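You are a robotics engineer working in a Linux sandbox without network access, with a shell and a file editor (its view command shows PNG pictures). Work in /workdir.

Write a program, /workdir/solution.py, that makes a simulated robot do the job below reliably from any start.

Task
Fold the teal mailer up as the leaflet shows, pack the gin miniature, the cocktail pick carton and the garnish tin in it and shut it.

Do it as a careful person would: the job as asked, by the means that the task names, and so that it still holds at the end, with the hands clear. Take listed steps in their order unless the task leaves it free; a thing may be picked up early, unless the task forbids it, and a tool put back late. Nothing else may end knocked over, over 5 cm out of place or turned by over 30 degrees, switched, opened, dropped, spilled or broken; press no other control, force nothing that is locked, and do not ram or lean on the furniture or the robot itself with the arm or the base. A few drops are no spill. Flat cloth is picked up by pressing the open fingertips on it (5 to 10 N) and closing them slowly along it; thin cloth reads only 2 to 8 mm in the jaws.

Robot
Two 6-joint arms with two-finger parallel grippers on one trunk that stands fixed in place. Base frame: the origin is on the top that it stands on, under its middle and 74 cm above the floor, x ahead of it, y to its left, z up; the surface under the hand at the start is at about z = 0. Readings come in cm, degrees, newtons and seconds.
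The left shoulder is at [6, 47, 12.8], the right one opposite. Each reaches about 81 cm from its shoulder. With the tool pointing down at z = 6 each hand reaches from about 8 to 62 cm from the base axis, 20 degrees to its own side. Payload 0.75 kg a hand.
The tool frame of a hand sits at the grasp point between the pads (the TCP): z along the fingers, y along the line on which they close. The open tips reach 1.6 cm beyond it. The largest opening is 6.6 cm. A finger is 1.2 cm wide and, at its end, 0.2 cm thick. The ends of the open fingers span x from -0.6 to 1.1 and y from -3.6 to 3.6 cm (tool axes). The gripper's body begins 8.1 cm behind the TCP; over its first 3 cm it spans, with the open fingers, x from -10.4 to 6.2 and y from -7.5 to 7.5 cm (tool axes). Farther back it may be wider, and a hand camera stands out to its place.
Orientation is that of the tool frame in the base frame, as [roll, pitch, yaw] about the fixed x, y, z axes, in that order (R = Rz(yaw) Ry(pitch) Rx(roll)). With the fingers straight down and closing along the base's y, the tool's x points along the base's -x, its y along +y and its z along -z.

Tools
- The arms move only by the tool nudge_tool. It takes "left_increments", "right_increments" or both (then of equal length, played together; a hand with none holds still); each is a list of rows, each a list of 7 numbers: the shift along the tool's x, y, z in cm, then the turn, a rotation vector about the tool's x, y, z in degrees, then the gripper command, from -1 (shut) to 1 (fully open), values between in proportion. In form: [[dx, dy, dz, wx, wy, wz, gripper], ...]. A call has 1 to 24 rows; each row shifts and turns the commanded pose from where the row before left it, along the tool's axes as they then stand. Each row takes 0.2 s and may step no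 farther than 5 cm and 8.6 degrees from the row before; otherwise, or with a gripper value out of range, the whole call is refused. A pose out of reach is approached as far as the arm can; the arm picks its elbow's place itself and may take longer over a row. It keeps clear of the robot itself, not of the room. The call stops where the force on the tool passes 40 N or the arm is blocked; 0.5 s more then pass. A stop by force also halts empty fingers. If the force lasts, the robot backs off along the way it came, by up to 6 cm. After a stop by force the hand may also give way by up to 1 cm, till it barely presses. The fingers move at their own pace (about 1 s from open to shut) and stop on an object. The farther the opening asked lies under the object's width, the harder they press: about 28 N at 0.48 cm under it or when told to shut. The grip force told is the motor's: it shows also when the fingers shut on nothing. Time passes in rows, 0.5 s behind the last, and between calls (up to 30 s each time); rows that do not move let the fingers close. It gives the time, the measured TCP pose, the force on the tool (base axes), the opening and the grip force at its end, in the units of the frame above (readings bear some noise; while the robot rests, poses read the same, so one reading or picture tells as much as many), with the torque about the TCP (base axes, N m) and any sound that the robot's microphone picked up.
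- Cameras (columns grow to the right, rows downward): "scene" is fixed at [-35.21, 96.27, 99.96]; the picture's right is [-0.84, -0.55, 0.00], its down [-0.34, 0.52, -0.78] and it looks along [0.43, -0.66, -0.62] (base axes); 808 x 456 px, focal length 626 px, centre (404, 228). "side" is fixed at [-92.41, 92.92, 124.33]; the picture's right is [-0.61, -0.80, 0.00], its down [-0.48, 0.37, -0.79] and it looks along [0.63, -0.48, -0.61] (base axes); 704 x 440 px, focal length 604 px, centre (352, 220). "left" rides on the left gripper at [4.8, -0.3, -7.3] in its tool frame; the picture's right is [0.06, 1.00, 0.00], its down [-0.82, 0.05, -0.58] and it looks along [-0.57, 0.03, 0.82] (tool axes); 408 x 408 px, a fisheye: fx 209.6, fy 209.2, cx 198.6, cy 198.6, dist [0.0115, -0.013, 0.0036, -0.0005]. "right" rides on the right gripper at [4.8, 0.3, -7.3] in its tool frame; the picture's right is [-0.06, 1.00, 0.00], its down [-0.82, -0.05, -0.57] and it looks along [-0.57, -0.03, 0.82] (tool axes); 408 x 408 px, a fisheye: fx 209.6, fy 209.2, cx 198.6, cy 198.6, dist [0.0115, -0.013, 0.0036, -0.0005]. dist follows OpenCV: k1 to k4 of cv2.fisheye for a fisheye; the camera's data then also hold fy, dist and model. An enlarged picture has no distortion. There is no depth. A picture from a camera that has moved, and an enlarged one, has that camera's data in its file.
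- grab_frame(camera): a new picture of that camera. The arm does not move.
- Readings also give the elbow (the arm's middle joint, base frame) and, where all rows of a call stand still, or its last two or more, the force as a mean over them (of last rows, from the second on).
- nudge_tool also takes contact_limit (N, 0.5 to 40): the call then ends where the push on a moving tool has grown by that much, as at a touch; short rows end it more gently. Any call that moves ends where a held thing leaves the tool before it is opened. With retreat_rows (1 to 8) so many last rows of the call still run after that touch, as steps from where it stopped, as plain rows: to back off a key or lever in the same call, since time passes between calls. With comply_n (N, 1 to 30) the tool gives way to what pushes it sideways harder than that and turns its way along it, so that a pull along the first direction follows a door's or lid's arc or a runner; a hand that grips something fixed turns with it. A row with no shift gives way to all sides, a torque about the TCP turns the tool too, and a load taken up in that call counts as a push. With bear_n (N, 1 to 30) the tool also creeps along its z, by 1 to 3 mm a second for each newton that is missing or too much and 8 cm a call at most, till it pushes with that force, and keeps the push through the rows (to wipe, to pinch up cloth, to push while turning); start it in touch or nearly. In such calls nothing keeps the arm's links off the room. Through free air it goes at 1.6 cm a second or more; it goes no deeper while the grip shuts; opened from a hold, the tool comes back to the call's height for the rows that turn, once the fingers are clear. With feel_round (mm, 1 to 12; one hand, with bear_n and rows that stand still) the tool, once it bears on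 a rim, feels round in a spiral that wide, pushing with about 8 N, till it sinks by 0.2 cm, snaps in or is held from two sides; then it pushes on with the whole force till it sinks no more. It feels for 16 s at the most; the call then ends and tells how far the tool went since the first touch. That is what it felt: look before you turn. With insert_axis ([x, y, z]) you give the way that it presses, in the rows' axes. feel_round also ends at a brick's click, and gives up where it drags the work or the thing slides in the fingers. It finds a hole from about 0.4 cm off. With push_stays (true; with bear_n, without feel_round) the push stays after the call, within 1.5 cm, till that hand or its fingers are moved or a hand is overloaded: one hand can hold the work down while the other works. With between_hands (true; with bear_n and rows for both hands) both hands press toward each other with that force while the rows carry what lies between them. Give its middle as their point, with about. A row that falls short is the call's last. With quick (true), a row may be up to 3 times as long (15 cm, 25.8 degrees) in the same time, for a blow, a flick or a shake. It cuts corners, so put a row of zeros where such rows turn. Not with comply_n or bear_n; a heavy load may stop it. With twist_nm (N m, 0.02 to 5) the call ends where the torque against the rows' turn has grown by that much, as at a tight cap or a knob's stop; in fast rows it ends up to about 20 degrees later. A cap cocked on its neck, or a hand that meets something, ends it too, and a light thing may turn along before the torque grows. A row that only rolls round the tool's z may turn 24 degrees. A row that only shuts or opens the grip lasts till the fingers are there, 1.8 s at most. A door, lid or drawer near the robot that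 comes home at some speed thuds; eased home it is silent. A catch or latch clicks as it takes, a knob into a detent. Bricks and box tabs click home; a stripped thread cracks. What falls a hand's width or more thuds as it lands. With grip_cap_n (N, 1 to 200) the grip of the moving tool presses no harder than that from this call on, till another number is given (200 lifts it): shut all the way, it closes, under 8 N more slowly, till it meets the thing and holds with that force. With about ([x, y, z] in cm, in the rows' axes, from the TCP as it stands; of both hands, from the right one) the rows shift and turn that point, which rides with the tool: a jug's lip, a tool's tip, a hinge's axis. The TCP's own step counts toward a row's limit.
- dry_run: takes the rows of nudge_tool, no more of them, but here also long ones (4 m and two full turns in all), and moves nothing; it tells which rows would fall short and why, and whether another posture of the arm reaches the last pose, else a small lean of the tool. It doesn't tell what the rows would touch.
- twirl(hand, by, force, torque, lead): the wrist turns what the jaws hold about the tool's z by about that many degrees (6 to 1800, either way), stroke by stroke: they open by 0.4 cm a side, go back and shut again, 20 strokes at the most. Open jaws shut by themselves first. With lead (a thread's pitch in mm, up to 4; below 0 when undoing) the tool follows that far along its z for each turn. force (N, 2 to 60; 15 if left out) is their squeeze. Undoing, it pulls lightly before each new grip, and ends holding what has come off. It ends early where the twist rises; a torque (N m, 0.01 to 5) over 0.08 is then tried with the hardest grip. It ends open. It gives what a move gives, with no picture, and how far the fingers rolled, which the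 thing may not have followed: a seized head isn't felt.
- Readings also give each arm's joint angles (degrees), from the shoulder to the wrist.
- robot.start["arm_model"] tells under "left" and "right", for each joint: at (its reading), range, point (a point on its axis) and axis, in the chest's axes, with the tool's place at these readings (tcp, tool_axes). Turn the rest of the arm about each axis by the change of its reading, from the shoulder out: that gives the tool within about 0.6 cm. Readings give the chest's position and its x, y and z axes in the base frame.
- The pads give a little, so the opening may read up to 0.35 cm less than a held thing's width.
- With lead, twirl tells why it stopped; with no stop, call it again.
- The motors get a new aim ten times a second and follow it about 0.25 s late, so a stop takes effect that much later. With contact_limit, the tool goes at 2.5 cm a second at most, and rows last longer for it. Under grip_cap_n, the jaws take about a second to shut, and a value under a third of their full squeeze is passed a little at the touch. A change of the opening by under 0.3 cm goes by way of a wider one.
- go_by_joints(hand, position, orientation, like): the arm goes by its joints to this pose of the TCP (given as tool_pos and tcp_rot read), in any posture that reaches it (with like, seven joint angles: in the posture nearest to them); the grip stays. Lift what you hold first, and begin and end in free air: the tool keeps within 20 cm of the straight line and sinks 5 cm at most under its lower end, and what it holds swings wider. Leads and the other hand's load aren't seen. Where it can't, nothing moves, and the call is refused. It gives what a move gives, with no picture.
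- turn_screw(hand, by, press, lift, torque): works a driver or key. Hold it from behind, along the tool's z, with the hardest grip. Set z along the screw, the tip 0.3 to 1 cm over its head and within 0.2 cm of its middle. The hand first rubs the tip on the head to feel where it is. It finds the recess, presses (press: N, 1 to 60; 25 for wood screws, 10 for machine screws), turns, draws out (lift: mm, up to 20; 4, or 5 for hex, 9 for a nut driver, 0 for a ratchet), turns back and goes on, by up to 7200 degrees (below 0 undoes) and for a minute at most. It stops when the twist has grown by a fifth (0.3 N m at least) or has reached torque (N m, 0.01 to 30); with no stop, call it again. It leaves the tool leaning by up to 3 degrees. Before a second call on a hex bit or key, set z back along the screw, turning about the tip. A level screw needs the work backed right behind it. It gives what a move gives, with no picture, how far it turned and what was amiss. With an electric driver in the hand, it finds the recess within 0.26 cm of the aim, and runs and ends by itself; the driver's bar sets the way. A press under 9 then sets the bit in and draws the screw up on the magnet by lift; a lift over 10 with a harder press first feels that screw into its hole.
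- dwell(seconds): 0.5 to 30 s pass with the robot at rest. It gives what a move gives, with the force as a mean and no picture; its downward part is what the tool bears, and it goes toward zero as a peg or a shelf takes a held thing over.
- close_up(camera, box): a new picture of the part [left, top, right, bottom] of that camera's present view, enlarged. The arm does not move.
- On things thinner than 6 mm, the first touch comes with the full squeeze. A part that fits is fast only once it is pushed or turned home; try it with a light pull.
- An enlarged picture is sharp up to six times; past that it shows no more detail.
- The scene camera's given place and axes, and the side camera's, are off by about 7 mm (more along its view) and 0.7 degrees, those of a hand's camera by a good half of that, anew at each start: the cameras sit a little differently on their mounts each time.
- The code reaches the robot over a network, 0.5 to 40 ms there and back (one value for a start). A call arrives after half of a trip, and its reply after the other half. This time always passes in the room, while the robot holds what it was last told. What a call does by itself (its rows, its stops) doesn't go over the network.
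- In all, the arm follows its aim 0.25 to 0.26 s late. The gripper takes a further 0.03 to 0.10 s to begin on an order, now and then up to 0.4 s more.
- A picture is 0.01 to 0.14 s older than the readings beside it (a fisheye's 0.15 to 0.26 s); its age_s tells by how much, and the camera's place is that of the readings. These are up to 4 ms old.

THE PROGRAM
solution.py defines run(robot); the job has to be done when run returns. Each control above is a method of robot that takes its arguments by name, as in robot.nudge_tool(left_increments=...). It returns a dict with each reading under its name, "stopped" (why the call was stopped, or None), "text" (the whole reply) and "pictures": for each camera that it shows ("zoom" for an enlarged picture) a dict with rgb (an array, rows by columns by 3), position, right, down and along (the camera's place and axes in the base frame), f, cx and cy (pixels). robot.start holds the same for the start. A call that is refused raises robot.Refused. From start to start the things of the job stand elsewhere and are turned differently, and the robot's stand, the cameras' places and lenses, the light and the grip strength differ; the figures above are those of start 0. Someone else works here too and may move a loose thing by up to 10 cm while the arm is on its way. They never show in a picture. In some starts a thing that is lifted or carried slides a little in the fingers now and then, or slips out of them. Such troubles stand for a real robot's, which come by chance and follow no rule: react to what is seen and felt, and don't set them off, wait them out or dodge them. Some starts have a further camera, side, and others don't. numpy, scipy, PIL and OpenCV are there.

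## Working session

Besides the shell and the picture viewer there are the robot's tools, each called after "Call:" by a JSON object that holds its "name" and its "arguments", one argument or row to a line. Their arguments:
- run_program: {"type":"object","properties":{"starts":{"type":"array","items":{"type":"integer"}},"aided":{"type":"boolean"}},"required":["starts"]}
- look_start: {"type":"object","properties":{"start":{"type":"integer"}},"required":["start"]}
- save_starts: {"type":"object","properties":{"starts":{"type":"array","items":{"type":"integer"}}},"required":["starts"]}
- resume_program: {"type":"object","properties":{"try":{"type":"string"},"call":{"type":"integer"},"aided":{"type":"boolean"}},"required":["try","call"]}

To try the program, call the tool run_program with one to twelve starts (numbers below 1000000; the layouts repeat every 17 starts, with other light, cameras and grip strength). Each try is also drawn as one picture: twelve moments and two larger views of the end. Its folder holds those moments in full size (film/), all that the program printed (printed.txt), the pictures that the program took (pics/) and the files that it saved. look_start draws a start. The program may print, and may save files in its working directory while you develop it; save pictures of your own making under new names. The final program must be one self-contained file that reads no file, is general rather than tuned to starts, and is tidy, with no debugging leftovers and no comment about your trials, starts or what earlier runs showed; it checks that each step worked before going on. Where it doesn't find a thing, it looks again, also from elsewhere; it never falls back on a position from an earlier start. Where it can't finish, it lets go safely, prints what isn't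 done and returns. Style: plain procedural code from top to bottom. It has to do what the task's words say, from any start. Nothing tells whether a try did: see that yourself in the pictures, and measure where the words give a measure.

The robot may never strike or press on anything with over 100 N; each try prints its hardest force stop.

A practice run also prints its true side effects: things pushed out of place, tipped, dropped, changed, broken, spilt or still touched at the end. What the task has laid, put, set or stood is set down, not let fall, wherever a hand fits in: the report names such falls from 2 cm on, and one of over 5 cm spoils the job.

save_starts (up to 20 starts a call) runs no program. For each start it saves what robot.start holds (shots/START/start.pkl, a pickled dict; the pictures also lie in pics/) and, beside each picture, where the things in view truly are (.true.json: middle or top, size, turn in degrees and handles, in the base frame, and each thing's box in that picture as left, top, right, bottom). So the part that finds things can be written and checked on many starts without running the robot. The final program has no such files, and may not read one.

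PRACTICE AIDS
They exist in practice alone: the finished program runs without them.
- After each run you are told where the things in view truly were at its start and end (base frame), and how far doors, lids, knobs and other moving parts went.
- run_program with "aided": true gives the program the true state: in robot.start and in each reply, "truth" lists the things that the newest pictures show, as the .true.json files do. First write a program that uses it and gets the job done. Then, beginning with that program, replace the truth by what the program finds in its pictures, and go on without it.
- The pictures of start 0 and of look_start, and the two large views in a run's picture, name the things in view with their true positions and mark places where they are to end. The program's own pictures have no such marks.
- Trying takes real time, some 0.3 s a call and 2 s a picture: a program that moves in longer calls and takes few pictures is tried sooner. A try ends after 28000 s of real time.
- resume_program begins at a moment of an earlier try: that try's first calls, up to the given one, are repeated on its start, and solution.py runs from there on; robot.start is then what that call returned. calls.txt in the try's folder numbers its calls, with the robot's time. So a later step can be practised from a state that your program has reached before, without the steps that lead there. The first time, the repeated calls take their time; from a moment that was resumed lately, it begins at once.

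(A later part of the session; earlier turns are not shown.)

```bash
cd /workdir; cat src/e_fold.py
```

```text
# ---------------------------------------------------------------- holding and shifting the mailer

def side_of(h):
    return 1 if hand_on(1) == h else -1


def pressing(u, v, azimuth, e, s, height=0.0, force=0.0):
    """The waypoint for shut fingers from side s, height above the card at (u, v), pressing with force."""
    return tip_at((u, v, 0.11 + 0.52 * cos(e) + height), astride(toward(s, azimuth), e), force=(0, 0, -force))


def bear_down(h, force):
    go(h, (*S.aim[h][:3], -0.7 * force * Z), rows=3)
    for _ in range(3):
        missing = force + 4 - S.r[h + "_ft_force"][2]
        if missing > 2:
            go(h, (*S.aim[h][:3], S.aim[h][3] - Z * min(missing, 7)), rows=2)


def hold_down(h, u, v, postures, force=15, card=None):
    """Press the card onto the table at (u, v), in the first easy one of the postures (azimuth, lean)."""
    s = side_of(h)
    posture, flip = choose(h, lambda o: [pressing(u, v, *o, s, 4), pressing(u, v, *o, s)], postures, card=card)
    travel(h, pressing(u, v, *posture, s, 4), flip)
    go(h, pressing(u, v, *posture, s, 0.4))
    settle(h, tries=1)
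    go(h, pressing(u, v, *posture, s), rows=3)
    bear_down(h, force)


def let_go(*hands, up=5):
    play({h: line(S.aim[h], shifted(S.aim[h], Z * 0.2), rows=2) + [shifted(S.aim[h], Z * up * k) for k in (0.3, 1)]
          for h in hands})


def slide_mailer(goal, force=7):
    """Press on the flat card with both hands and slide the mailer to the goal."""
    start, turn = S.box, wrap(goal[2] - S.box[2])
    n = int(max(np.linalg.norm((goal - start)[:2]) / 0.8, abs(turn) / 3, 4))
    places = [start + A(*(goal - start)[:2], turn) * i / n for i in range(n + 1)]

    def path(h, option):
        u, v, azimuth, e = option
        s, out = side_of(h), []
        for i, S.box in enumerate(places):
            out.append(pressing(u * s, v, azimuth + s * turn * (i / n - 0.5), e, s, 0, force))
        S.box = start
        return out

    paths = {}
    for h in HANDS:
        options = [(u, v, a, e) for u, v in ((17, 0), (17, 3), (11.5, 0), (11.5, 3), (6.5, 3))
                   for a in (0, -25, 25, -50, 50) for e in (65, 55, 78)]
        path_h = path(h, choose(h, lambda o: path(h, o)[::max(1, n // 3)], options)[0])
        travel(h, shifted(path_h[0], Z * 4))
        paths[h] = path_h[:1] + [(*b[:3], b[3] + 0.7 * force * unit(b[0] - a[0])) for a, b in zip(path_h, path_h[1:])]
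    play({h: line(S.aim[h], shifted(paths[h][0], Z * 0.4)) for h in HANDS})
    play({h: line(S.aim[h], paths[h][0], rows=2) + paths[h] for h in HANDS})
    S.box = places[-1]
    let_go(*HANDS)


# ---------------------------------------------------------------- folding

def swept(*changes):
    """Points on the card in its present shape and in each of the changed ones."""
    return np.concatenate([card_points({**S.angle, **change}) for change in ({},) + changes])


def arc(hinge, d, a, r):
    """The point r from a crease on a panel that lay behind it, looking along d, and is turned up by a."""
    return A(*hinge, 0.05) - d * r * cos(a) + Z * r * sin(a)


def some(path, n=5):
    return [path[i] for i in np.linspace(0, len(path) - 1, n).astype(int)]


def approach(h, make, options, flips=(0,), look=True, after=None):
    """Choose a posture for the path make(option), go to its start and look at the mailer from there."""
    option, flip = choose(h, lambda o: some(make(o)), options, flips, card=card_points({**S.angle, **(after or {})}))
    travel(h, make(option)[0], flip)
    play({h: [S.aim[h]]})
    if look:
        locate(h)
    return option


def lift_front_edge(h, u):
    """Hook the flat front wall's edge with the lower open finger and bend the wall up far enough to stay off the table."""
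    def path(posture):
        R, sx = lean(Y, *posture), posture[1]

        def at(a, r, z=0.0, force=NO_FORCE):
            return tip_at(arc((u, -5.35), Y, a, r) + Z * z, R, OPEN, sx, force)

        return ([at(0, 5.8, 5), at(0, 5.8, 0.45), at(0, 5.8, 0.1), at(0, 5.8, -0.1), at(0, 5.8, -0.1, -4 * Z)]
                + [at(0, 5.8 - 0.5 * k, -0.1, 13 * k * Y - (4 + 7 * k * k) * Z) for k in (0.3, 0.6, 0.8, 1, 1)]
                + [at(a, 5.3, 0, np.interp(a, [20, 50], [13, 6]) * (Y * cos(a / 2) - Z * sin(a / 2)))
                   for a in (6, 13, 21, 30, 39, 47, 52, 52)]
                + [at(52, 5.3), at(45, 7), at(50, 10)])

    s = side_of(h)
    hold_down(other(h), u - 1.5 * s, 4, [(a, e) for a in (-45, -30, -15) for e in (50, 58)], 17)
    posture = approach(h, path, [(e, sx) for e in (60, 67, 74, 81) for sx in (s, -s)])
    go(h, path(posture)[1])
    settle(h)
    play({h: path(posture)[2:]})


def push_front_over(h):
    """Card springs back by nearly half, so the wall is laid far over the floor and held there for a while."""
    def path(posture):
        R, sx = lean(Y, *posture), posture[1]
        steps = [(45, 10), (20, 7.2), (6, 6.4), (8, 5.2), (14, 4.6)] + [(a, 4.3) for a in np.linspace(22, 162, 17)]
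        return [tip_at(arc((5 * s, -5.35), Y, a, r), R, OPEN, sx, -5 * Z * (a > 150)) for a, r in steps]

    s = side_of(h)
    hold_down(other(h), -6 * s, 2.5, [(a, e) for e in (50, 58) for a in (0, -15, 15, -30)],
              card=swept(*[{"front": a} for a in (60, 90, 120, 157)]))
    posture = approach(h, path, [(e, sx) for e in (66, 73, 80) for sx in (-s, s)])
    play({h: path(posture)})
    show('over',HANDS)
    call("dwell", seconds=8)
    play({h: path(posture)[-3:11:-1] + path(posture)[:1]})
    S.angle.update({"front": 92, ("front ear", 1): -30, ("front ear", -1): -30})


def wall_grip(h, gap=0.0, roll=0.0):
    """The waypoint for fingers astride the front wall, the mailer rolled up by roll on the far side."""
    s = side_of(h)
    turn, pivot = rv(Y * s * roll), A(8.55 * s, 0, 0)
    return tip_at(pivot + turn @ (A(s * (5.0 if S.tray else 4.0), -5.35, 3.5 if S.tray else 3.0) - pivot), turn @ astride(toward(s), 56), gap)


def take_front_wall(h):
    travel(h, shifted(wall_grip(h, 3), Z * 5))
    play({h: [S.aim[h]]})
    locate(h)
    go(h, shifted(wall_grip(h, 3), Z * 4), wall_grip(h, 3))
    settle(h, tries=1)
    grip(h, 0)
    S.angle["front"] = 90


def carry(h, goal):
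    """Slide the mailer to the goal by the front wall that the hand holds."""
    start, turn, path = S.box, wrap(goal[2] - S.box[2]), []
    n = int(max(np.linalg.norm((goal - start)[:2]) / 1.5, abs(turn) / 4, 2))
    for k in np.arange(1, n + 1) / n:
        S.box = start + A(*(goal - start)[:2], turn) * k
        path.append(shifted(wall_grip(h), Z * 0.3 * (k < 1)))
    play({h: path})


def release(h, gap=3.0, back=5.0):
    """Stop pressing, open the fingers and draw them straight back."""
    if S.aim[h][3].any():
        go(h, shifted(S.aim[h], 0), rows=2)
    grip(h, gap)
    go(h, shifted(S.aim[h], -back * S.aim[h][1][:, 2]))


def wing_grip(h, back, lid, wing, roll, gap, depth=2.2, force=NO_FORCE):
    """The waypoint for fingers that reach over the lid wing on the hand's side toward its crease."""
    s = side_of(h)
    R, t = frames({"back": back, "lid": lid, ("wing", s): wing})["wing", s]
    turn, pivot = rv(Y * -s * roll), A(-8.55 * s, 0, 0)
    return tip_at(pivot + turn @ (R @ A(s * (7.7 + depth), 17, HALF_CARD) + t - pivot),
                  turn @ R @ lean(toward(s), 0, -SIDE[h]), gap, force=force)


def fold_back(h, goal):
    """With the other hand on the front wall: tilt the blank, take a lid wing, and lead the back wall over by it."""
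    g = other(h)
    play({g: [wall_grip(g, 0, roll) for roll in (3, 6, 9, 12, 15)]})
    travel(h, wing_grip(h, 0, 0, 15, 15, 5, 7.5), 1)
    settle(h)
    go(h, wing_grip(h, 0, 0, 15, 15, 5), step=1.5)
    settle(h, tries=1)
    grip(h, 0)
    show('gripped',HANDS)
    start, paths = S.box, {h: [], g: []}
    keys = np.array([(0, 0, 15, 15, 0), (18, 20, 20, 0, 0), (40, 20, 15, 0, 0), (95, -18, 0, 0, 1)])
    for back in np.r_[np.linspace(2, 18, 8), np.linspace(23, 95, 16)]:
        back, lid, wing, roll, way = (np.interp(back, keys[:, 0], k) for k in keys.T)
        S.box = start + (goal - start) * way
        paths[h].append(wing_grip(h, back, lid, wing, roll, 0))
        paths[g].append(wall_grip(g, 0, roll))
    play(paths, holding=True)
    bear_down(g, 12)
    poses = np.linspace((95, -18, 0), (164, -86, 0), 13)
    play({h: [wing_grip(h, *angles, 0, 0, force=-Z * np.interp(angles[0], [120, 164], [0, 8])) for angles in poses]})
    bear_down(h, 20)
    show('over',[h])
    call("dwell", seconds=25)
    show('held',[h])
    play({h: [wing_grip(h, *angles, 0, 0) for angles in np.linspace(poses[-1], (108, -42, 0), 12)]})
    S.angle.update({"back": 92, "lid": -44, ("back ear", 1): -30, ("back ear", -1): -30})
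    release(h)
    show('released',HANDS)


def round_ear(s, end, a, r, z):
    """The place for a finger that pushes the front (end -1) or back (1) ear to the angle a, r from its crease."""
    return A(s * 8.33, end * 5.35, z) + r * A(s * cos(a), -end * sin(a), 0) + 0.5 * A(s * sin(a), end * cos(a), 0)


def fold_front_ear(h):
    """Sweep the ear round with one finger and pinch it against the wall, so that it springs back to square."""
    s = side_of(h)
    R = astride(toward(s), 56)

    def at(a, r=3.4, z=2.4, gap=OPEN):
        return tip_at(round_ear(s, -1, a, r, z), R, gap, 1 if R[1, 1] > 0 else -1)

    start = min(S.angle["front ear", s], 40) - 45
    approach(h, lambda _: [at(start, 4, 8)], [None])
    play({h: [at(start, 4, 5), at(start, 4)] + [at(a) for a in np.linspace(start + 12, 135, 18)]})
    play({h: [tip_at((4.6 * s, -5.75 + gap / 2, 2.2), R, gap) for gap in (4.5, 3.5, 2.5)]
          + [tip_at((4.6 * s, -5.0, 2.2), R, 1.1)] * 4})
    call("dwell", seconds=1.5)
    play({h: [at(a, gap=gap) for a, gap in ((160, 2.5), (145, 4), (130, 5), (115, 6), (100, 6), (85, 6))] + [at(80, z=7)]})
    S.angle["front ear", s] = 90


def fold_back_ear(h):
    """Sweep the ear round with one fingertip until it lies nearly against the wall. A low push spares the wall's fold."""
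    s = side_of(h)

    def path(posture):
        e, last = posture

        def at(a, r=3.9, back=0.0):
            R = astride(toward(s, np.interp(a, [30, 140], [-5, last])), e)
            return tip_at(round_ear(s, 1, a, r, 1.0) - back * R[:, 2], R, 2.6, 1 if R[1, 1] > 0 else -1)

        a = min(S.angle["back ear", s], 40) - 14
        return ([at(a, 4.2, 8), at(a, 4.2, 4), at(a, 4.2)] + [at(b) for b in np.linspace(a + 10, 162, 20)]
                + [at(b) for b in (155, 145, 130, 115, 100, 85)] + [at(75, 4, 2), at(70, 4, 7)])

    posture = approach(h, path, [(e, last) for e in (57, 62) for last in (60, 50)])
    play({h: path(posture)[:23]})
    call("dwell", seconds=5)
    play({h: path(posture)[23:]})
    S.angle["back ear", s] = 90


def flap_path(h, sx, stops):
    """Waypoints from rows (which finger: 1 outer, -1 inner; its tip's u and z; lean; opening) for the side flap."""
    s = side_of(h)
    return [tip_at((s * u, 0, z), lean(toward(s), e, sx), gap, finger * sx) for finger, u, z, e, gap in stops]


def raise_side(h):
    """Tilt the mailer, put the lower finger under the side flap and bend the flap up and over."""
    s, g = side_of(h), other(h)

    def path(posture):
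        e, sx = posture
        return flap_path(h, sx, [(1, 22.5, 6, e, OPEN), (1, 21.5, 1.5, e, OPEN), (1, 18.3, 1.5, e, OPEN)]
                         + [(1, 8.58 + 9.3 * cos(a), 9.3 * sin(a), e, OPEN) for a in np.arange(15, 91, 7.5)]
                         + [(1, 8.3 + 3.7 * cos(a), 5.6 + 3.7 * sin(a), e, OPEN) for a in np.arange(100, 171, 10)])

    posture = approach(h, path, [(e, sx) for e in (58, 64, 70) for sx in (s, -s)])
    play({g: [wall_grip(g, 0, roll) for roll in (0, 3, 6, 9)]})
    play({h: path(posture)[:3]})
    play({g: [wall_grip(g, 0, roll) for roll in (6, 3, 0)], h: path(posture)[3:6]})
    bear_down(g, 12)
    play({h: path(posture)[6:]}); show('over')
    call("dwell", seconds=2)
    play({h: flap_path(h, posture[1], [(1, u, z, posture[0], OPEN) for u, z in ((6, 8.5), (9, 10), (13, 11), (17, 11), (20, 11))])})
    S.angle.update({("outer", s): 48, ("top", s): 30, ("inner", s): 10})


def roll_inner_wall(h):
    """The outer finger stands the outer wall up while the inner one turns the inner wall down and pinches it home."""
    s = side_of(h)

    def path(posture):
        e, sx = posture
        return flap_path(h, sx, [(-1, 16, 12, e, 4.6), (-1, 16, 7.8, e, 4.6), (-1, 12, 7.8, e, 4.6), (-1, 9.5, 8.3, e, 4.6),
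                                 (-1, 7.2, 8.4, e, 4.8), (-1, 5.2, 7.3, e, 5.0), (-1, 4.6, 5.9, 70, 5.1), (-1, 4.4, 4.6, 78, 5.0),
                                 (-1, 4.6, 3.2, 85, 4.7), (-1, 5.1, 2.0, 90, 4.1), (-1, 5.8, 1.2, 90, 3.4), (-1, 6.4, 0.9, 90, 2.8),
                                 (-1, 7.2, 1.0, 90, 1.8), (-1, 7.9, 1.1, 90, 0.9), (-1, 8.4, 1.2, 90, 0), (-1, 8.4, 1.2, 90, 0)])

    rolled = {("outer", s): 90, ("top", s): 90, ("inner", s): 90}
    posture = approach(h, path, [(e, sx) for e in (62, 68) for sx in (s, -s)], after=rolled)
    P=path(posture)
    for i in range(0,16,2):
        play({h: route(S.aim[h],P[i:i+2],rows=2)}); print(np.round(in_box(pose(h)[0]+pose(h)[1]@TIP),1),np.round(Rz(S.box[2]).T@S.r[h+'_ft_force']),S.r[h+'_finger_gap'],angles().split(' M')[0].split('lo=1')[-1])
    grip(h,0.9); show('loose',[h]); go(h,shifted(S.aim[h],-0.5*Z,0),rows=4); show('again',[h])
    release(h, 2.5)
    S.angle.update(rolled)


def click_tabs(h):
    """Press on the inner edge of the side wall's top until both tabs have clicked into the floor."""
    s, before = side_of(h), S.clicks

    def at(z, force=0.0):
        return tip_at((8.2 * s, 0, z), astride(toward(s), 99), 0, force=(0, 0, -force))

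    travel(h, at(9))
    play({h: [S.aim[h]]})
    locate(h)
    go(h, at(6))
    settle(h)
    for force in (0, 4, 8, 12, 16, 20, 24):
        go(h, at(5.5, force), rows=2); show(f'press {force}',[h])
        if S.clicks >= before + 2:
            break
    let_go(h)
```

```bash
cd /workdir; cat src/b_cam.py src/d_survey.py
```

```text
# ---------------------------------------------------------------- cameras

def camera_pose(c):
    u, _, v = np.linalg.svd(np.stack([c["right"], c["down"], c["along"]], 1))
    return np.array(c["position"], float), u @ v


def project(c, at, P):
    """Pixels of points for the camera c standing at the pose at."""
    d = (np.asarray(P, float) - at[0]) @ at[1]
    x, y, z = d[..., 0], d[..., 1], d[..., 2]
    if "dist" in c:
        r = np.hypot(x, y) + 1e-9
        t, k = np.arctan2(r, z), c["dist"]
        s = t * (1 + k[0] * t ** 2 + k[1] * t ** 4 + k[2] * t ** 6 + k[3] * t ** 8) / r
    else:
        s = 1 / np.maximum(z, 1e-3)
    return np.stack([c["cx"] + c["f"] * x * s, c["cy"] + c.get("fy", c["f"]) * y * s], -1)


def rays(c, at, px):
    px = np.asarray(px, float)
    x, y = (px[..., 0] - c["cx"]) / c["f"], (px[..., 1] - c["cy"]) / c.get("fy", c["f"])
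    if "dist" not in c:
        return np.stack([x, y, np.ones_like(x)], -1) @ at[1].T
    r = np.hypot(x, y) + 1e-9
    t, k = r, c["dist"]
    for _ in range(6):
        t = r / (1 + k[0] * t ** 2 + k[1] * t ** 4 + k[2] * t ** 6 + k[3] * t ** 8)
    return np.stack([x / r * np.sin(t), y / r * np.sin(t), np.cos(t)], -1) @ at[1].T


def sample(image, px):
    return ndi.map_coordinates(image, [px[..., 1] - 0.5, px[..., 0] - 0.5], order=1, cval=0)


def hand_camera(h, q, offset=None, mount=None):
    offset = S.offset[h] if offset is None else offset
    mount = S.mount[h] if mount is None else mount
    p, R = fk(h, q + offset)
    return p + R @ mount[0], R @ mount[1]


def snap(camera):
    """A new picture, with the camera's corrected pose under "at"."""
    c = dict(call("grab_frame", camera=camera)["pictures"][camera])
    if camera in HANDS:
        c["hand"], c["q"] = camera, read_joints(camera)
        c["at"] = hand_camera(camera, c["q"])
    else:
        c["at"] = S.fixed.get(camera, camera_pose(c))
    return c


# ---------------------------------------------------------------- the mailer
# Mailer frame: origin under the middle of the floor panel, u to the right, v toward the lid, z up.
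# Panels are given as they lie in the flat blank; s = 1 is the right side, s = -1 the left.

HALF_CARD = 0.08
LID_PARTS = ("lid", "tuck", ("wing", 1), ("wing", -1))


def mirrored(half):
    return half + [(-u, v) for u, v in half[::-1]]


def make_panels():
    """Name: (parent, a point on the crease, the crease's axis, outline)."""
    panels = {
        "floor": (None, (0, 0), X, mirrored([(8.55, -5.35), (8.55, 5.35)])),
        "front": ("floor", (0, -5.35), -X,
                  mirrored([(0.2, -9.65), (0.75, -9.95), (1.07, -10.7), (8.33, -10.7), (8.33, -5.35)])),
        "back": ("floor", (0, 5.35), X, mirrored([(8.33, 5.35), (8.33, 10.74)])),
        "lid": ("back", (0, 10.74), X, mirrored([(7.76, 10.74), (7.76, 21.2)])),
        "tuck": ("lid", (0, 21.2), X, mirrored([(7.3, 21.2), (7.3, 23.9), (7.2, 24.6), (6.7, 25.4), (5.9, 25.9),
                                                (5.1, 26.07)]))}
    ear = np.array([(8.33, 5.55), (12.87, 5.55), (13.27, 5.97), (13.27, 9), (10.75, 10.4), (8.33, 10.52)])
    wing = np.array([(7.7, 10.97), (8.3, 11.05), (9, 11.35), (10, 12.1), (11, 13.25), (11.7, 14.3), (12.3, 15.35),
                     (12.3, 19.1), (7.7, 20.7)])
    for s in (1, -1):
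        for name, parent, crease, outline in (
                ("front ear", "front", 8.33, ear * [1, -1]), ("back ear", "back", 8.33, ear),
                ("wing", "lid", 7.7, wing),
                ("outer", "floor", 8.58, [(8.58, -5.42), (13.98, -5.42), (13.98, 5.42), (8.58, 5.42)]),
                ("top", ("outer", s), 13.98, [(13.98, -5.15), (14.46, -5.12), (14.46, 5.12), (13.98, 5.15)]),
                ("inner", ("top", s), 14.46, [(14.46, -5.12), (19.67, -4.82), (19.67, 4.82), (14.46, 5.12)])):
            panels[name, s] = (parent, (s * crease, 0), -s * Y, np.array(outline) * [s, 1])
    return panels


def edge_samples(polygon, step=0.4):
    """Points along a polygon's sides, with the outward normals."""
    polygon = np.asarray(polygon, float)
    turn = np.sign(cv2.contourArea(polygon.astype(np.float32), oriented=True))
    P, N = [], []
    for a, b in zip(polygon, np.roll(polygon, -1, 0)):
        length = np.linalg.norm(b - a)
        n, t = int(np.ceil(length / step)), (b - a) / length
        P += [[*(a + (b - a) * (i + 0.5) / n), HALF_CARD] for i in range(n)]
        N += [[turn * t[1], -turn * t[0], 0]] * n
    return np.array(P), np.array(N)


PANELS = make_panels()
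EDGES = {name: edge_samples(panel[3]) for name, panel in PANELS.items()}
SURFACES = {name: np.concatenate([P.mean(0) + (P[::3] - P.mean(0)) * k for k in (1, 0.7, 0.4, 0.1)])
            for name, (P, _) in EDGES.items()}


def frames(angles, box=(0, 0, 0)):
    """For each panel, the rotation and shift that take it from the flat blank to its folded place."""
    out = {None: (Rz(box[2]), A(box[0], box[1], 0))}
    for name, (parent, point, axis, _) in PANELS.items():
        (R, t), turn, point = out[parent], rv(axis * angles.get(name, 0)), A(*point, HALF_CARD)
        out[name] = (R @ turn, t + R @ (point - turn @ point))
    return out


def on_panel(name, u, v, lift=0.0, angles=None):
    """Box-frame place of a point of a panel, lift above its inner face."""
    R, t = frames(S.angle if angles is None else angles)[name]
    return R @ A(u, v, HALF_CARD + lift) + t


def silhouette(c, at, F):
    mask = np.zeros(c["rgb"].shape[:2], np.uint8)
    for name in PANELS:
        P = EDGES[name][0] @ F[name][0].T + F[name][1]
        ahead = unit_rows(P - at[0]) @ at[1][:, 2] > 0.1
        if ahead.sum() > 2:
            cv2.fillPoly(mask, [np.round(8 * (project(c, at, P[ahead]) - 0.5)).astype(np.int32)], 1, shift=3)
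    return cv2.morphologyEx(mask, cv2.MORPH_CLOSE, np.ones((3, 3), np.uint8)).astype(np.float32)


def unit_rows(P):
    return P / (np.linalg.norm(P, axis=-1, keepdims=True) + 1e-9)


def teal_score(c):
    """Above zero on the teal card, below zero on the wood, about zero on what is black or grey."""
    if "teal" not in c:
        rgb = c["rgb"].astype(np.float32)
        c["teal"] = rgb[..., 1] - rgb[..., 0]
    return c["teal"]


def find_edges(c, px, m, reach):
    """Where the card's edge against the wood lies near each pixel px, searched along its outward normal m."""
    s = np.arange(-reach - 2, reach + 2.01, 0.5)
    v = sample(teal_score(c), px[:, None] + s[None, :, None] * m[:, None])
    fits = (v[:, :-8] > 14) & (v[:, 8:] < -8)
    drop = np.where(fits, (v[:, 3:-5] - v[:, 5:-3]) * (1 - 0.3 * np.abs(s[4:-4]) / reach), -1)
    k, i = drop.argmax(1), np.arange(len(px))
    w = v[i[:, None], k[:, None] + np.arange(9)]
    inside = np.clip((w - w[:, -1:]) / (w[:, :1] - w[:, -1:] + 1e-9), 0, 1)
    return drop[i, k] > 0, px + (s[k] + (inside.sum(1) - 0.5) * 0.5)[:, None] * m


def card_edges(c, at, F, reach):
    """For each panel on the mailer's outline: its edge points, the pixels found for them, and their normals."""
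    mask, found = silhouette(c, at, F), {}
    for name, (P, N) in EDGES.items():
        R, t = F[name]
        P = P + Z * HALF_CARD * np.sign((at[0] - R @ P[0] - t) @ R[:, 2])
        W = P @ R.T + t
        px = project(c, at, W)
        along = project(c, at, W + 0.05 * np.cross(N, Z) @ R.T) - px
        m = unit_rows(along[:, ::-1] * [1, -1])
        m *= np.sign((m * (project(c, at, W + 0.05 * N @ R.T) - px)).sum(1))[:, None]
        outer = (sample(mask, px + 3.5 * m) < 0.3) & (sample(mask, px - 3 * m) > 0.7)
        if outer.any():
            good, seen = find_edges(c, px[outer], m[outer], reach)
            if good.any():
                found[name] = P[outer][good], seen[good], m[outer][good]
    return found


def edge_errors(c, at, F, found):
    if not found:
        return np.zeros(0)
    W = np.concatenate([P @ F[name][0].T + F[name][1] for name, (P, _, _) in found.items()])
    px, m = (np.concatenate([f[i] for f in found.values()]) for i in (1, 2))
    return ((project(c, at, W) - px) * m).sum(1)


def align_camera(c, box, first=24):
    """The camera pose from which the flat blank at box looks as in the picture, and the edges found."""
    at, F = c["at"], frames({}, box)
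    for reach in [r for r in (24, 18, 12, 8, 5) if r <= first] + [3, 3, 1.5]:
        found = card_edges(c, at, F, reach)
        if len(edge_errors(c, at, F, found)) < 30:
            return None

        def moved(x):
            return at[0] + x[:3], rv(x[3:]) @ at[1]

        at = moved(least_squares(lambda x: np.r_[edge_errors(c, moved(x), F, found), x[:3] * reach ** 2 / 300],
                                 np.zeros(6), loss="cauchy", f_scale=max(0.5, reach / 6)).x)
    if np.mean(np.abs(edge_errors(c, at, F, card_edges(c, at, F, 4))) < 0.9) < 0.7:
        return None
    return at, found


def fit_mailer(views, box, angle, first=12, shift=1.0, bend=8.0):
    """The place and the bent creases' angles that fit the mailer's outline in the pictures, and how many
    edge points then agree."""
    bent = [name for name in angle if angle[name] and (not S.tray or name in LID_PARTS)]
    spread = np.r_[shift, shift, 4 * shift, [bend] * len(bent)]

    def unpack(x):
        x = x * spread
        return box + x[:3], {**angle, **{name: angle[name] + d for name, d in zip(bent, x[3:])}}

    def errors(x):
        F = frames(*unpack(x)[::-1])
        return np.concatenate([edge_errors(c, c["at"], F, f) for c, f in zip(views, found)])

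    x = np.zeros(len(spread))
    for reach in [r for r in (24, 18, 12, 8, 5) if r <= first] + [3, 3]:
        found = [card_edges(c, c["at"], frames(*unpack(x)[::-1]), reach) for c in views]
        scale = max(0.7, reach / 5)
        for _ in range(4):
            e = errors(x)
            J = np.stack([errors(x + d) - e for d in 1e-3 * np.eye(len(x))], 1) / 1e-3
            w = 0.3 / (scale ** 2 + e ** 2)
            x = x - np.linalg.solve(J.T @ (J * w[:, None]) + np.eye(len(x)), J.T @ (w * e) + x)
    return (*unpack(x), int((np.abs(errors(x)) < 1.2).sum()))


def locate(*cameras, **options):
    """Look at the mailer and bring S.box and S.angle up to date."""
    views = [snap(camera) for camera in cameras]
    box, angle, agree = fit_mailer(views, S.box, S.angle, **options)
    if agree >= 25:
        S.box, S.angle = box, angle
    return views


# ---------------------------------------------------------------- self-calibration

TIP_CORNERS = np.array([[0.87, -3.3, 1.6], [-0.16, -3.3, 1.6], [0.87, 3.32, 1.6], [-0.16, 3.32, 1.6]])


def fingertip_corners(views):
    """Pixels of the four corners of the open fingertips, from several pictures of one hand camera."""
    image = np.percentile([c["rgb"].max(2) for c in views], 80, axis=0)
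    corners = []
    for s, x0, x1 in ((-1, 70, 190), (1, 205, 325)):
        w = ndi.zoom(image[120:225, x0:x1], 4, order=1, grid_mode=True, mode="nearest")
        dark, bright = np.percentile(w, [8, 70])
        mask = ndi.binary_fill_holes(w < dark + 0.58 * (bright - dark)).astype(np.uint8)
        P = (max(cv2.findContours(mask, cv2.RETR_EXTERNAL, cv2.CHAIN_APPROX_NONE)[0], key=len)[:, 0] + 0.5) / 4
        P = P + [x0, 120]
        a, b = P[np.argmax(P @ [-0.6 * s, -1])], P[np.argmax(P @ [-s, 0.03])]
        from_a, from_b = np.linalg.norm(P - a, axis=1), np.linalg.norm(P - b, axis=1)
        lines = []
        for part in ((from_a > 3) & (from_a < 22) & ((P[:, 0] - a[0]) * s > 2),
                     (P[:, 1] > a[1] + 2.5) & (P[:, 1] < b[1] - 2.5) & (np.abs(P[:, 0] - b[0]) < 6),
                     (P[:, 1] > b[1] + 3) & (from_b < 22) & (np.abs(P[:, 0] - b[0]) < 12)):
            if part.sum() < 12:
                return None
            middle = P[part].mean(0)
            normal = np.linalg.svd(P[part] - middle)[2][1]
            lines.append((normal, normal @ middle))
        for i in (0, 1):
            corners.append(np.linalg.lstsq(np.array([lines[i][0], lines[i + 1][0]]),
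                                           A(lines[i][1], lines[i + 1][1]), rcond=None)[0])
    return np.array(corners)


def calibrate(views):
    """Fit the joints' offsets, the hand cameras' mounts and the blank's place to pictures of the flat blank."""
    tips = {h: fingertip_corners([c for c in views if c["hand"] == h]) for h in HANDS}

    def unpack(x):
        offset = {h: x[12 * i:12 * i + 6] for i, h in enumerate(HANDS)}
        mount = {h: (S.given_mount[h][0] + x[12 * i + 6:12 * i + 9], rv(x[12 * i + 9:12 * i + 12]) @ S.given_mount[h][1])
                 for i, h in enumerate(HANDS)}
        return offset, mount, S.box + x[24:]

    def errors(x):
        offset, mount, box = unpack(x)
        F = frames({}, box)
        out = [edge_errors(c, hand_camera(c["hand"], c["q"], offset[c["hand"]], mount[c["hand"]]), F, c["found"])
               for c in views]
        for h in HANDS:
            if tips[h] is not None:
                lens = next(c for c in views if c["hand"] == h)
                out.append(4 * (project(lens, mount[h], TIP_CORNERS) - tips[h]).ravel())
        return np.concatenate(out)

    spread = np.r_[np.tile([0.7, 0.7, 0.7, 3, 3, 3, 0.5, 0.5, 0.5, 0.3, 0.3, 0.3], 2), 5, 5, 10]
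    x = least_squares(lambda x: np.r_[errors(x), x / spread], np.zeros(27), loss="soft_l1", f_scale=3).x
    x = least_squares(lambda x: np.r_[errors(x), x / spread], x, loss="cauchy", f_scale=1).x
    error = np.median(np.abs(errors(x)))
    S.offset, S.mount, S.box = unpack(x)
    return error


# ---------------------------------------------------------------- finding the blank

GRID = 0.5
LOOKOUTS = ((65, 24, 30), (110, 38, 30), (20, 22, 22), (40, 30, 48))


def from_above(c, image, centre, half, z=0.0):
    """An image of the camera c laid out on the level z: rows along x, columns along y; zero where it is not seen."""
    x, y = (centre[i] + np.arange(-half, half + 0.01, GRID) for i in (0, 1))
    P = np.stack(np.broadcast_arrays(x[:, None], y[None, :], z), -1)
    ahead = unit_rows(P - c["at"][0]) @ c["at"][1][:, 2] > 0.35
    return sample(image, project(c, c["at"], P)) * ahead


def blank_pattern(yaw):
    """The flat blank from above: 1 on the card, -1 on a band round it."""
    n = int(31 / GRID)
    card = np.zeros((2 * n + 1, 2 * n + 1), np.uint8)
    for *_, outline in PANELS.values():
        corners = (np.asarray(outline, float) @ Rz(yaw)[:2, :2].T / GRID + n)[:, ::-1]
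        cv2.fillPoly(card, [np.round(8 * corners).astype(np.int32)], 1, shift=3)
    return np.float32((2.0 * card - cv2.dilate(card, np.ones((11, 11), np.uint8))) / card.sum())


def match_blank(c, centre, within, yaws):
    """How well, and where, the flat blank's shape fits the picture best."""
    teal = teal_score(c)
    top = from_above(c, np.float32(teal > 14) - np.float32(teal < -12), centre, within + 31).astype(np.float32)
    best = (-9, None)
    for yaw in yaws:
        _, score, _, (j, i) = cv2.minMaxLoc(cv2.matchTemplate(top, blank_pattern(yaw), cv2.TM_CCORR))
        if score > best[0]:
            best = (score, A(centre[0] - within + i * GRID, centre[1] - within + j * GRID, wrap(yaw)))
    return best


def lookout(h, azimuth=65, x=24, y=30):
    """A high place beside the work, the camera turned to the middle by azimuth."""
    return A(x, y * SIDE[h], 31), Rz(-azimuth * SIDE[h]) @ DOWN, OPEN, NO_FORCE


def find_blank():
    S.box = A(99, 0, 0)
    for where in LOOKOUTS:
        play({h: swing_route(h, lookout(h, *where)) for h in HANDS})
        views = [snap(camera) for camera in ("left", "right", "scene")]
        score, S.box = max((match_blank(c, (20, 0), 45, range(0, 360, 5)) for c in views), key=lambda m: m[0])
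        if score > 0.7:
            return views
    raise GiveUp("the flat mailer was not found")


def study_blank(c):
    """Find the blank's edges in a picture from a camera whose pose is only roughly known."""
    score, box = match_blank(c, S.box, 8, S.box[2] + np.arange(-14, 15, 2))
    if score < 0.3:
        return False
    turn = Rz(S.box[2] - box[2])
    c["at"] = A(*S.box[:2], 0) + turn @ (c["at"][0] - A(*box[:2], 0)), turn @ c["at"][1]
    aligned = align_camera(c, S.box, 12)
    if aligned:
        c["at"], c["found"] = aligned
    return bool(aligned)


def calibrate_arms():
    """Let each hand look at the blank from several sides, and learn from that where hands and cameras truly are."""
    views = []
    for h in HANDS:
        p = at_box(0, 2, 13)
        d = unit((p - shoulder(h)) * [1, 1, 0])
        across = np.cross(Z, d)
        for back, tilt, azimuth, roll in ((6, 0, 0, 0), (8, 35, 90, 70), (2, 35, 0, 30), (8, 35, 270, -70), (12, 25, 180, -20)):
            R = rv((across * cos(azimuth) + d * sin(azimuth)) * -tilt) @ tool(-Z, Rz(roll) @ across)
            places = [(p - d * (back + more), R, OPEN, NO_FORCE) for more in range(0, 40, 2)]
            travel(h, choose(h, lambda w: [w], places, enough=12)[0])
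            play({h: [S.aim[h]]})
            c = snap(h)
            if study_blank(c):
                views.append(c)
        travel(h, lookout(h))
    if min(sum(c["hand"] == h for c in views) for h in HANDS) < 3:
        raise GiveUp("the hands' cameras do not see the flat mailer well enough")
    return calibrate(views), views


def viewpoint(h, v=3.0, azimuth=0, e=62, distance=17):
    """A place from which the hand's camera, turned to the hand's own side, sees the whole mailer past the fingers."""
    s = side_of(h)
    d = toward(s, azimuth)
    R = tool(d * cos(e) - Z * sin(e), np.cross(d, Z))
    return tip_at(A(0, v, 3) - distance * R[:, 2], R, OPEN)


def inspect(h, **options):
    travel(h, choose(h, lambda w: [w], [viewpoint(h, e=e, distance=d) for d in (17, 21, 14) for e in (62, 72, 52)])[0])
    play({h: [S.aim[h]]})
    return locate(h, **options)[0]
```

```bash
cd /workdir; cat src/d_things.py src/f_pack.py; cat dev/mk.py dev/mock.py dev/mock_extra.py dev/off.py; ls dev runs
```

```text
# ---------------------------------------------------------------- finding the things to pack
# A thing's place is (x, y, heading of its long axis); the bottle's heading is toward its cap.

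GIN, CARTON, TIN = "gin miniature", "cocktail pick carton", "garnish tin"
WIDTH = {GIN: 4.6, CARTON: 4.0, TIN: 5.4}
HEIGHT = {GIN: 2.0, CARTON: 1.7, TIN: 1.8}
OUTLINE = {GIN: np.array([(-4.55, 2.1), (-4.55, -2.1), (-4.3, -2.3), (1.3, -2.3), (2.2, -1.7), (2.7, -0.7), (2.7, 0.7),
                          (2.2, 1.7), (1.3, 2.3), (-4.3, 2.3)]),
           CARTON: np.array([(-4.5, 2.0), (-4.5, -2.0), (4.5, -2.0), (4.5, 2.0)]),
           TIN: np.array([(2.7 * cos(a), 2.7 * sin(a)) for a in range(0, 360, 15)])}
HEADINGS = {GIN: range(0, 360, 12), CARTON: range(0, 180, 12), TIN: (0,)}


def colours(c):
    """A picture's pixels sorted by colour; the wood of the table tells the colour of the light."""
    if "colours" not in c:
        hue, saturation, value = cv2.cvtColor(c["rgb"].astype(np.float32) / 255, cv2.COLOR_RGB2HSV).transpose(2, 0, 1)
        hue = np.where(hue > 300, hue - 360, hue)
        vivid = (saturation > 0.25) & (saturation * value > 0.06)
        wood = vivid & (hue > 18) & (hue < 42) & (value > 0.3)
        h, s, v = (np.median(k[wood]) for k in (hue, saturation, value)) if wood.sum() > 1500 else (30, 0.45, 0.7)
        yellow = (hue > h + 11) | (hue > h - 4) & (saturation > s + 0.27)
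        c["colours"] = {GIN: vivid & (hue > 75) & (hue < 160), CARTON: vivid & (hue > -30) & (hue < 14),
                        TIN: vivid & yellow & (hue < 115) & (saturation > 0.3), "vivid": vivid & (hue < 205),
                        "white": (saturation < 0.62 * s) & (value > 0.5 * v) & ((hue > h + 4) | (saturation < 0.12)),
                        "wood": vivid & (np.abs(hue - h) < 9) & (saturation > 0.6 * s) & (value > 0.55 * v),
                        "teal": vivid & (hue > 160) & (hue < 205)}
    return c["colours"]


def likeness(c, name):
    """1 where a picture has the thing's colour, a little less on white (labels, glare), -1 on other colours."""
    kind = colours(c)
    return np.where(kind[name], 1, np.where(kind["white"], 0.7, -1.0 * kind["vivid"])).astype(np.float32)


def thing_mask(c, at, name, R, t):
    """The pixels that a thing with the pose R, t covers."""
    P = edge_samples(OUTLINE[name], 0.8)[0]
    P = np.r_[P, np.c_[OUTLINE[name], OUTLINE[name][:, 0]]] * [1, 1, 0]
    px = project(c, at, np.r_[P + 0.1 * Z, P + Z * (HEIGHT[name] - 0.1)] @ R.T + t)
    mask = np.zeros(c["rgb"].shape[:2], np.uint8)
    cv2.fillConvexPoly(mask, cv2.convexHull(np.round(8 * (px - 0.5)).astype(np.int32)), 1, shift=3)
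    return mask


def fit_thing(c, at, name, placed, steps):
    """The numbers x for which the thing at placed(x) covers its colour best, and how well it then fits (up to 1)."""
    like = likeness(c, name)
    soft = cv2.GaussianBlur(like, (0, 0), 1.5)

    def gain(x):
        return cv2.mean(soft, mask := thing_mask(c, at, name, *placed(x)))[0] * cv2.countNonZero(mask)

    x = np.zeros(len(steps))
    best = gain(x)
    for scale in (1, 0.5, 0.25, 0.12, 0.06):
        for _ in range(8):
            score, y = max(((gain(x + d), x + d) for d in np.r_[np.diag(steps), -np.diag(steps)] * scale if d.any()),
                           key=lambda trial: trial[0])
            if score <= best:
                break
            best, x = score, y
    mask = thing_mask(c, at, name, *placed(x))
    if cv2.countNonZero(mask) < 100:
        return x, 0.0
    n = 2 * int(np.sqrt(mask.sum()) / 6) + 5
    ring = cv2.dilate(mask, np.ones((n, n), np.uint8)) > cv2.dilate(mask, np.ones((3, 3), np.uint8))
    core, kind = cv2.erode(mask, np.ones((3, 3), np.uint8)) > 0, colours(c)
    share = min(kind[name][core].mean(), kind["white"][core].mean()) if name == GIN else kind[name][core].mean() + 0.1
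    return x, (like[core].mean() - max(0, like[ring].mean() + 0.4)) * min(1, 6 * share)


def spot_thing(c, name, centre=(20, 0), within=66, z=0.0):
    """How well (up to 1), and where, a thing that rests at the height z fits a picture best."""
    top, own, white = (from_above(c, np.float32(image), centre, within + 7, z + 0.6 * HEIGHT[name]).astype(np.float32)
                       for image in (likeness(c, name), colours(c)[name], colours(c)["white"]))
    n, trials = int(7 / GRID), []
    own, white = (cv2.blur(image, (11, 11))[n:-n, n:-n] for image in (own, white))
    bonus = 2 * np.minimum(np.minimum(own, white if name == GIN else 1), 0.25)
    for heading in HEADINGS[name]:
        shape = np.zeros((2 * n + 1, 2 * n + 1), np.uint8)
        corners = (OUTLINE[name] @ Rz(heading)[:2, :2].T / GRID + n)[:, ::-1]
        cv2.fillPoly(shape, [np.round(8 * corners).astype(np.int32)], 1, shift=3)
        ring = cv2.dilate(shape, np.ones((9, 9), np.uint8)) - cv2.dilate(shape, np.ones((3, 3), np.uint8))
        match = cv2.matchTemplate(top, np.float32(shape / shape.sum() - 0.5 * ring / ring.sum()), cv2.TM_CCORR)
        _, score, _, (j, i) = cv2.minMaxLoc(match + bonus)
        trials.append((score, A(centre[0] - within + i * GRID, centre[1] - within + j * GRID, heading)))
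    place = max(trials, key=lambda trial: trial[0])[1]
    best = (-9, place)
    for start in [place, place + [0, 0, 180]][:1 + (name == GIN)]:
        x, quality = fit_thing(c, c["at"], name, lambda x: (Rz(start[2] + x[2]), A(*(start + x)[:2], z)),
                               A(0.8, 0.8, 8 * (name != TIN)))
        best = max(best, (quality, start + x), key=lambda trial: trial[0])
    return best


# ---------------------------------------------------------------- packing

GRIP_AT = {GIN: -0.7, CARTON: 0.0, TIN: 0.0}
FLOOR = 2 * HALF_CARD


def hand_for(place):
    return "left" if place[1] > 0 else "right"


def find_thing(name):
    """Look for a thing all over the table, from other places too if it is not seen at once."""
    for where in LOOKOUTS:
        for h in HANDS:
            travel(h, lookout(h, *where))
        quality, place = max((spot_thing(snap(camera), name) for camera in ("scene", *HANDS)), key=lambda m: m[0])
        if quality > 0.55:
            S.place[name] = place
            return
    raise GiveUp("the %s was not found" % name)


def over_thing(name, place, turn, z, gap):
    """The waypoint for upright fingers on both sides of a thing whose underside is at the height z."""
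    R = Rz(place[2] + turn) @ DOWN
    return A(*place[:2], z + 0.4) + Rz(place[2]) @ X * GRIP_AT[name] - R @ TIP, R, gap, NO_FORCE


def look_at(name, h):
    """Bring a thing's place up to date from above it. Returns how far that has changed, or None if it is not there."""
    old = S.place[name]
    c = snap(h); keep(c, 'look ' + name)
    quality, new = spot_thing(c, name, old, 14)
    print(name[:3], round(quality, 2), new, truth().get(name, {}).get('centre'))
    if quality < 0.45:
        return None
    turn = {GIN: wrap(new[2] - old[2]), CARTON: wrap(2 * (new[2] - old[2])) / 2, TIN: 0}[name]
    S.place[name] = A(*new[:2], old[2] + turn)
    return np.linalg.norm((new - old)[:2]) + abs(turn) / 12


def lower(h, w):
    """Go down gently to w. Returns how far above it the hand has come to rest."""
    go(h, w, step=0.5, contact_limit=16)
    return (pose(h)[0] - w[0])[2]


def holds(name, h):
    return abs(S.r[h + "_finger_gap"] - WIDTH[name] + 0.15) < 0.5


def pick(name):
    """Take a thing and lift it a little. Returns the hand and its turn against the thing's heading."""
    for _ in range(8):
        h = hand_for(S.place[name])
        gap = WIDTH[name] + 1.2 if packed_at(S.place[name]) else OPEN

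        def over(z, turn):
            return over_thing(name, S.place[name], turn, z, gap)

        turns = sorted(range(0, 360, 30 if name == TIN else 180), key=lambda t: abs(wrap(S.place[name][2] + t + 45 * SIDE[h])))
        turn = choose(h, lambda t: [over(0, t), over(8, t)], turns)[0]
        travel(h, over(8, turn))
        play({h: [S.aim[h]]})
        change = look_at(name, h)
        if change is None:
            find_thing(name)
        elif change < 4:
            go(h, over(2.8, turn))
            settle(h)
            change = look_at(name, h)
            if change is not None and change < 1:
                go(h, over(2.3, turn))
                if lower(h, over(0, turn)) < 0.7:
                    grip(h, 0)
                    if holds(name, h) and not go(h, shifted(S.aim[h], Z * 3), holding=True) and holds(name, h):
                        return h, turn
                    grip(h, gap)
            go(h, shifted(S.aim[h], Z * 6))
    raise GiveUp("the %s could not be picked up" % name)


def packed_at(place):
    return S.tray and (np.abs(in_box(A(*place[:2], 0))[:2]) < (7.5, 4.5)).all()


def slip_in_hand(c, name, h, place, z):
    """How far the held thing lies from where the grip should have it (base frame), from the hand's picture."""
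    (p, R), (q, Q) = pose(h), S.aim[h][:2]
    turn = R @ Q.T
    origin, axes = p + turn @ (A(*place[:2], z) - q), turn @ Rz(place[2])
    x, quality = fit_thing(c, c["at"], name, lambda x: (axes @ rv(Y * x[2]), origin + R[:, 0] * x[0] + Z * x[1]), A(0.5, 0.3, 4))
    print('slip', x, round(quality, 2))
    return (Q[:, 0] * x[0] + Z * x[1]) * (quality > 0.3)


def put_in(name, h, turn, u, z):
    """Set the held thing down in the tray, u from its middle, on what is z high. Returns whether that worked."""
    s = side_of(h)

    def spot(u):
        return A(*at_box(u, 0.25, 0)[:2], S.box[2] - 90 - turn)

    def over(u, z, slip=0.0):
        return shifted(over_thing(name, spot(u), turn, z, 0), -slip)

    carry_thing(h, over(21 * s, 3.2))
    if not holds(name, h) or go(h, over(15 * s, 6.8), over(u, 6.8), holding=True):
        return False
    for _ in range(3):
        settle(h)
        meant = spot(u)
        c = locate(h)[0]; keep(c, 'held ' + name)
        if not holds(name, h):
            return False
        slip = slip_in_hand(c, name, h, meant, 6.8)
        go(h, over(u, 5.8, slip))
        settle(h)
        if lower(h, over(u, z - 0.1, slip)) < 0.7:
            break
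        go(h, over(u, 6.8), step=1.5)
    else:
        raise GiveUp("the %s does not go into the tray" % name)
    show('down', [h])
    grip(h, WIDTH[name] + 0.6)
    go(h, shifted(S.aim[h], Z * 8), step=2)
    grip(h, OPEN)
    c = locate(h)[0]; keep(c, 'packed ' + name)
    quality, S.place[name] = spot_thing(c, name, spot(u), 6, z)
    print(round(quality, 2), in_box(A(*S.place[name][:2], 0)), S.place[name][2], truth().get(name))
    return quality > 0.3 and np.linalg.norm((S.place[name] - spot(u))[:2]) < 1.3


def carry_thing(h, w):
    play({h: line(S.aim[h], w, 3, 8)}, holding=True)
#!/usr/bin/env python3
import sys,glob,pickle,base64,zlib,py_compile
src=''.join(open(f).read() for f in sorted(glob.glob('/workdir/src/?_*.py')))+open('/workdir/src/dbg.py').read()
open('/workdir/dev/L.py','w').write(src)
blob=None
if len(sys.argv)>2:
    St=pickle.load(open(f'/workdir/runs/{sys.argv[2]}/states.pkl','rb')); n=int(sys.argv[3]) if len(sys.argv)>3 else max(St)
    blob=base64.b64encode(zlib.compress(St[n])).decode(); print('resume at',n)
open('/workdir/solution.py','w').write(src+f'BLOB={blob!r}\n'+open(sys.argv[1]).read())
py_compile.compile('/workdir/solution.py',doraise=True)
#!/usr/bin/env python3
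"""kinematic-only check of solution.py: reach, joint limits, row limits"""
import sys,pickle,json,glob,runpy,os,numpy as np
from scipy.spatial.transform import Rotation as Rot
G=runpy.run_path('/workdir/solution.py'); G=G['run'].__globals__
st=int(sys.argv[1]); s=pickle.load(open(f'/workdir/shots/{st}/start.pkl','rb'))
T={}
for f in glob.glob(f'/workdir/shots/{st}/pics/*.true.json'):
    for t in json.load(open(f))['things']: T[t['name']]=t
s['truth']=list(T.values())
class Mock:
    class Refused(Exception): pass
    def __init__(m):
        m.start=s; m.t=0; m.n=0; m.p={}; m.q={}; m.g={h:1 for h in G['HANDS']}; m.worst={}
        sent=None
        if G.get('BLOB'):
            import base64,zlib; d=pickle.loads(zlib.decompress(base64.b64decode(G['BLOB']))); sent=d['sent']; m.n=d['n']
        for h in G['HANDS']:
            m.p[h]=sent[h] if sent else (np.array(s[h+'_tool_pos']),Rot.from_euler('xyz',s[h+'_tcp_rot'],degrees=True).as_matrix()); m.q[h]=G['ik'](h,*m.p[h])
        m.start={**s,**m.reply(),'pictures':s['pictures']}
    def reply(m):
        r={'stopped':None,'text':'','clock':m.t,'truth':s['truth'],'pictures':{}}
        for h in m.p:
            q=m.q[h];k=-G['SIDE'][h]
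            r.update({h+'_tool_pos':list(m.p[h][0]),h+'_tcp_rot':list(Rot.from_matrix(m.p[h][1]).as_euler('xyz',degrees=True)),h+'_joint angles':[k*q[0],q[1],0,q[2],k*q[3],q[4],k*q[5]],h+'_ft_force':[0,0,0],h+'_moment':[0,0,0],h+'_finger_gap':3.3*(m.g[h]+1),h+'_grasp_force':0})
        return r
    def nudge_tool(m,**k):
        m.n+=1; n=0; bad={}
        for h in m.p:
            rows=k.get(h+'_increments') or []; n=max(n,len(rows)); assert len(rows)<=24
            for r in rows:
                assert np.linalg.norm(r[:3])<=5 and np.linalg.norm(r[3:6])<=8.6 and abs(r[6])<=1,r
                p,R=m.p[h]; m.p[h]=(p+R@r[:3],R@G['rv'](np.array(r[3:6]))); q=G['ik'](h,*m.p[h],m.q[h]); m.g[h]=r[6]
                if q is None: bad[h]='REACH'; continue
                if G['margin'](q)<3 or abs(q[4])<10 or np.abs(q-m.q[h]).max()>25: bad[h]=('LIMIT/SING',q.round())
                m.q[h]=q
        if bad: print('   !!',m.n,bad)
        m.t+=.5+.2*n; return m.reply()
    def go_by_joints(m,hand,position,orientation,like):
        m.n+=1; m.t+=3; h=hand; k=-G['SIDE'][h]; m.p[h]=(np.array(position),Rot.from_euler('xyz',orientation,degrees=True).as_matrix())
        m.q[h]=G['ik'](h,*m.p[h],np.array([k*like[0],like[1],like[3],k*like[4],like[5],k*like[6]]))
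        if G['margin'](m.q[h])<3: print('   !! jump',m.n,m.q[h].round())
        return m.reply()
    def dwell(m,seconds): m.n+=1; m.t+=seconds; return m.reply()
    def grab_frame(m,camera): m.n+=1; r=m.reply(); r['pictures']={camera:s['pictures'][camera]}; return r
    def close_up(m,camera,box): m.n+=1; return {'stopped':None,'text':'','pictures':{'zoom':s['pictures']['scene']}}
G['calibrate']=lambda v:0; G['align_camera']=lambda *a,**k:None; G['MOCK']=True; G['study_blank']=lambda c:True
G['match_blank']=lambda *a:(1,np.array([*T['teal mailer']['centre'][:2],T['teal mailer']['yaw']],float))
G['fit_mailer']=lambda v,box,angle,**k:(box,angle,99)
if os.path.exists('/workdir/dev/mock_extra.py'): exec(open('/workdir/dev/mock_extra.py').read())
if len(sys.argv)<3: G['show']=lambda *a,**k:None
os.makedirs('/tmp/mock',exist_ok=True); os.chdir('/tmp/mock'); m=Mock(); G['run'](m); print('mock ok t=',round(m.t),'calls',m.n)
def _spot(c,name,centre=None,within=0,z=0):
    t=T[name]; return (1,np.array([*t['centre'][:2],t['yaw']+90*(name==G['GIN'])],float)) if centre is None or within>10 else (1,np.array(centre))
G['spot_thing']=_spot; G['holds']=lambda *a:True; G['fit_thing']=lambda c,at,n,p,s:(np.zeros(len(s)),1); G['keep']=lambda *a:None
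from rect import *
def setup(box,st=11):
    s,T=load(st)
    class R: start=s
    dev_begin(R); S.box=A(*box)
    for h in HANDS: put(h,lookout(h,65,24,45))
def put(h,w,flip=0):
    q=ik(h,*w[:2],flip=flip); m=-SIDE[h]
    S.r[h+'_tool_pos']=w[0]; S.r[h+'_tcp_rot']=Rotation.from_matrix(w[1]).as_euler('xyz',degrees=True); S.r[h+'_joint angles']=[m*q[0],q[1],0,q[2],m*q[3],q[4],m*q[5]]
    S.aim[h]=w; S.sent[h]=w[:2]
def qs(h,path,flip=0):
    for w in path:
        q=ik(h,*w[:2],flip=flip); print('  ',None if q is None else (q.round().astype(int).tolist(),float(round(room(h,q,w[2],card_points()),1))))
dev:
L.py
_e.py
b_cam_old.py
cal.pkl
cal0.py
cam.py
cmd0.py
crops.py
dv.py
e0.py
e10.py
e11.py
e12.py
e13.py
e14.py
e15.py
e16.py
e17.py
e18.py
e19.py
e2.py
e20.py
e21.py
e22.py
e23.py
e24.py
e25.py
e26.py
e27.py
e28.py
e3.py
e4.py
e5.py
e6.py
e7.py
e8.py
e9.py
fit1.py
fit2.py
fit3.py
fit4.py
fitk.py
hue.py
kin.py
last.sh
lg.py
lib.py
mk.py
mk.sh
mock.py
mock_extra.py
mont.py
off.py
p1.py
p2.py
p3.py
p4.py
rect.py
res.py
t1.py
t2.py
t3.py
t4.py
ti.py

runs:
002_start1
003_start15
004_start3
005_start3
006_start3
007_start4
007_start5
007_start7
008_start4
008_start5
009_start4
009_start5
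010_start5
011_start5
012_start5
013_start5
014_start5
015_start5
016_start5
017_start5
018_start5
019_start5
020_start11
020_start12
021_start11
022_start11
023_start11
024_start11
025_start11
026_start6
027_start6
028_start6
029_start6
030_start6
031_start6
032_start6
033_start6
034_start6
035_start6
036_start6
037_start6
038_start6
039_start6
040_start6
041_start6
042_start6
043_start6
044_start6
045_start6
046_start6
```

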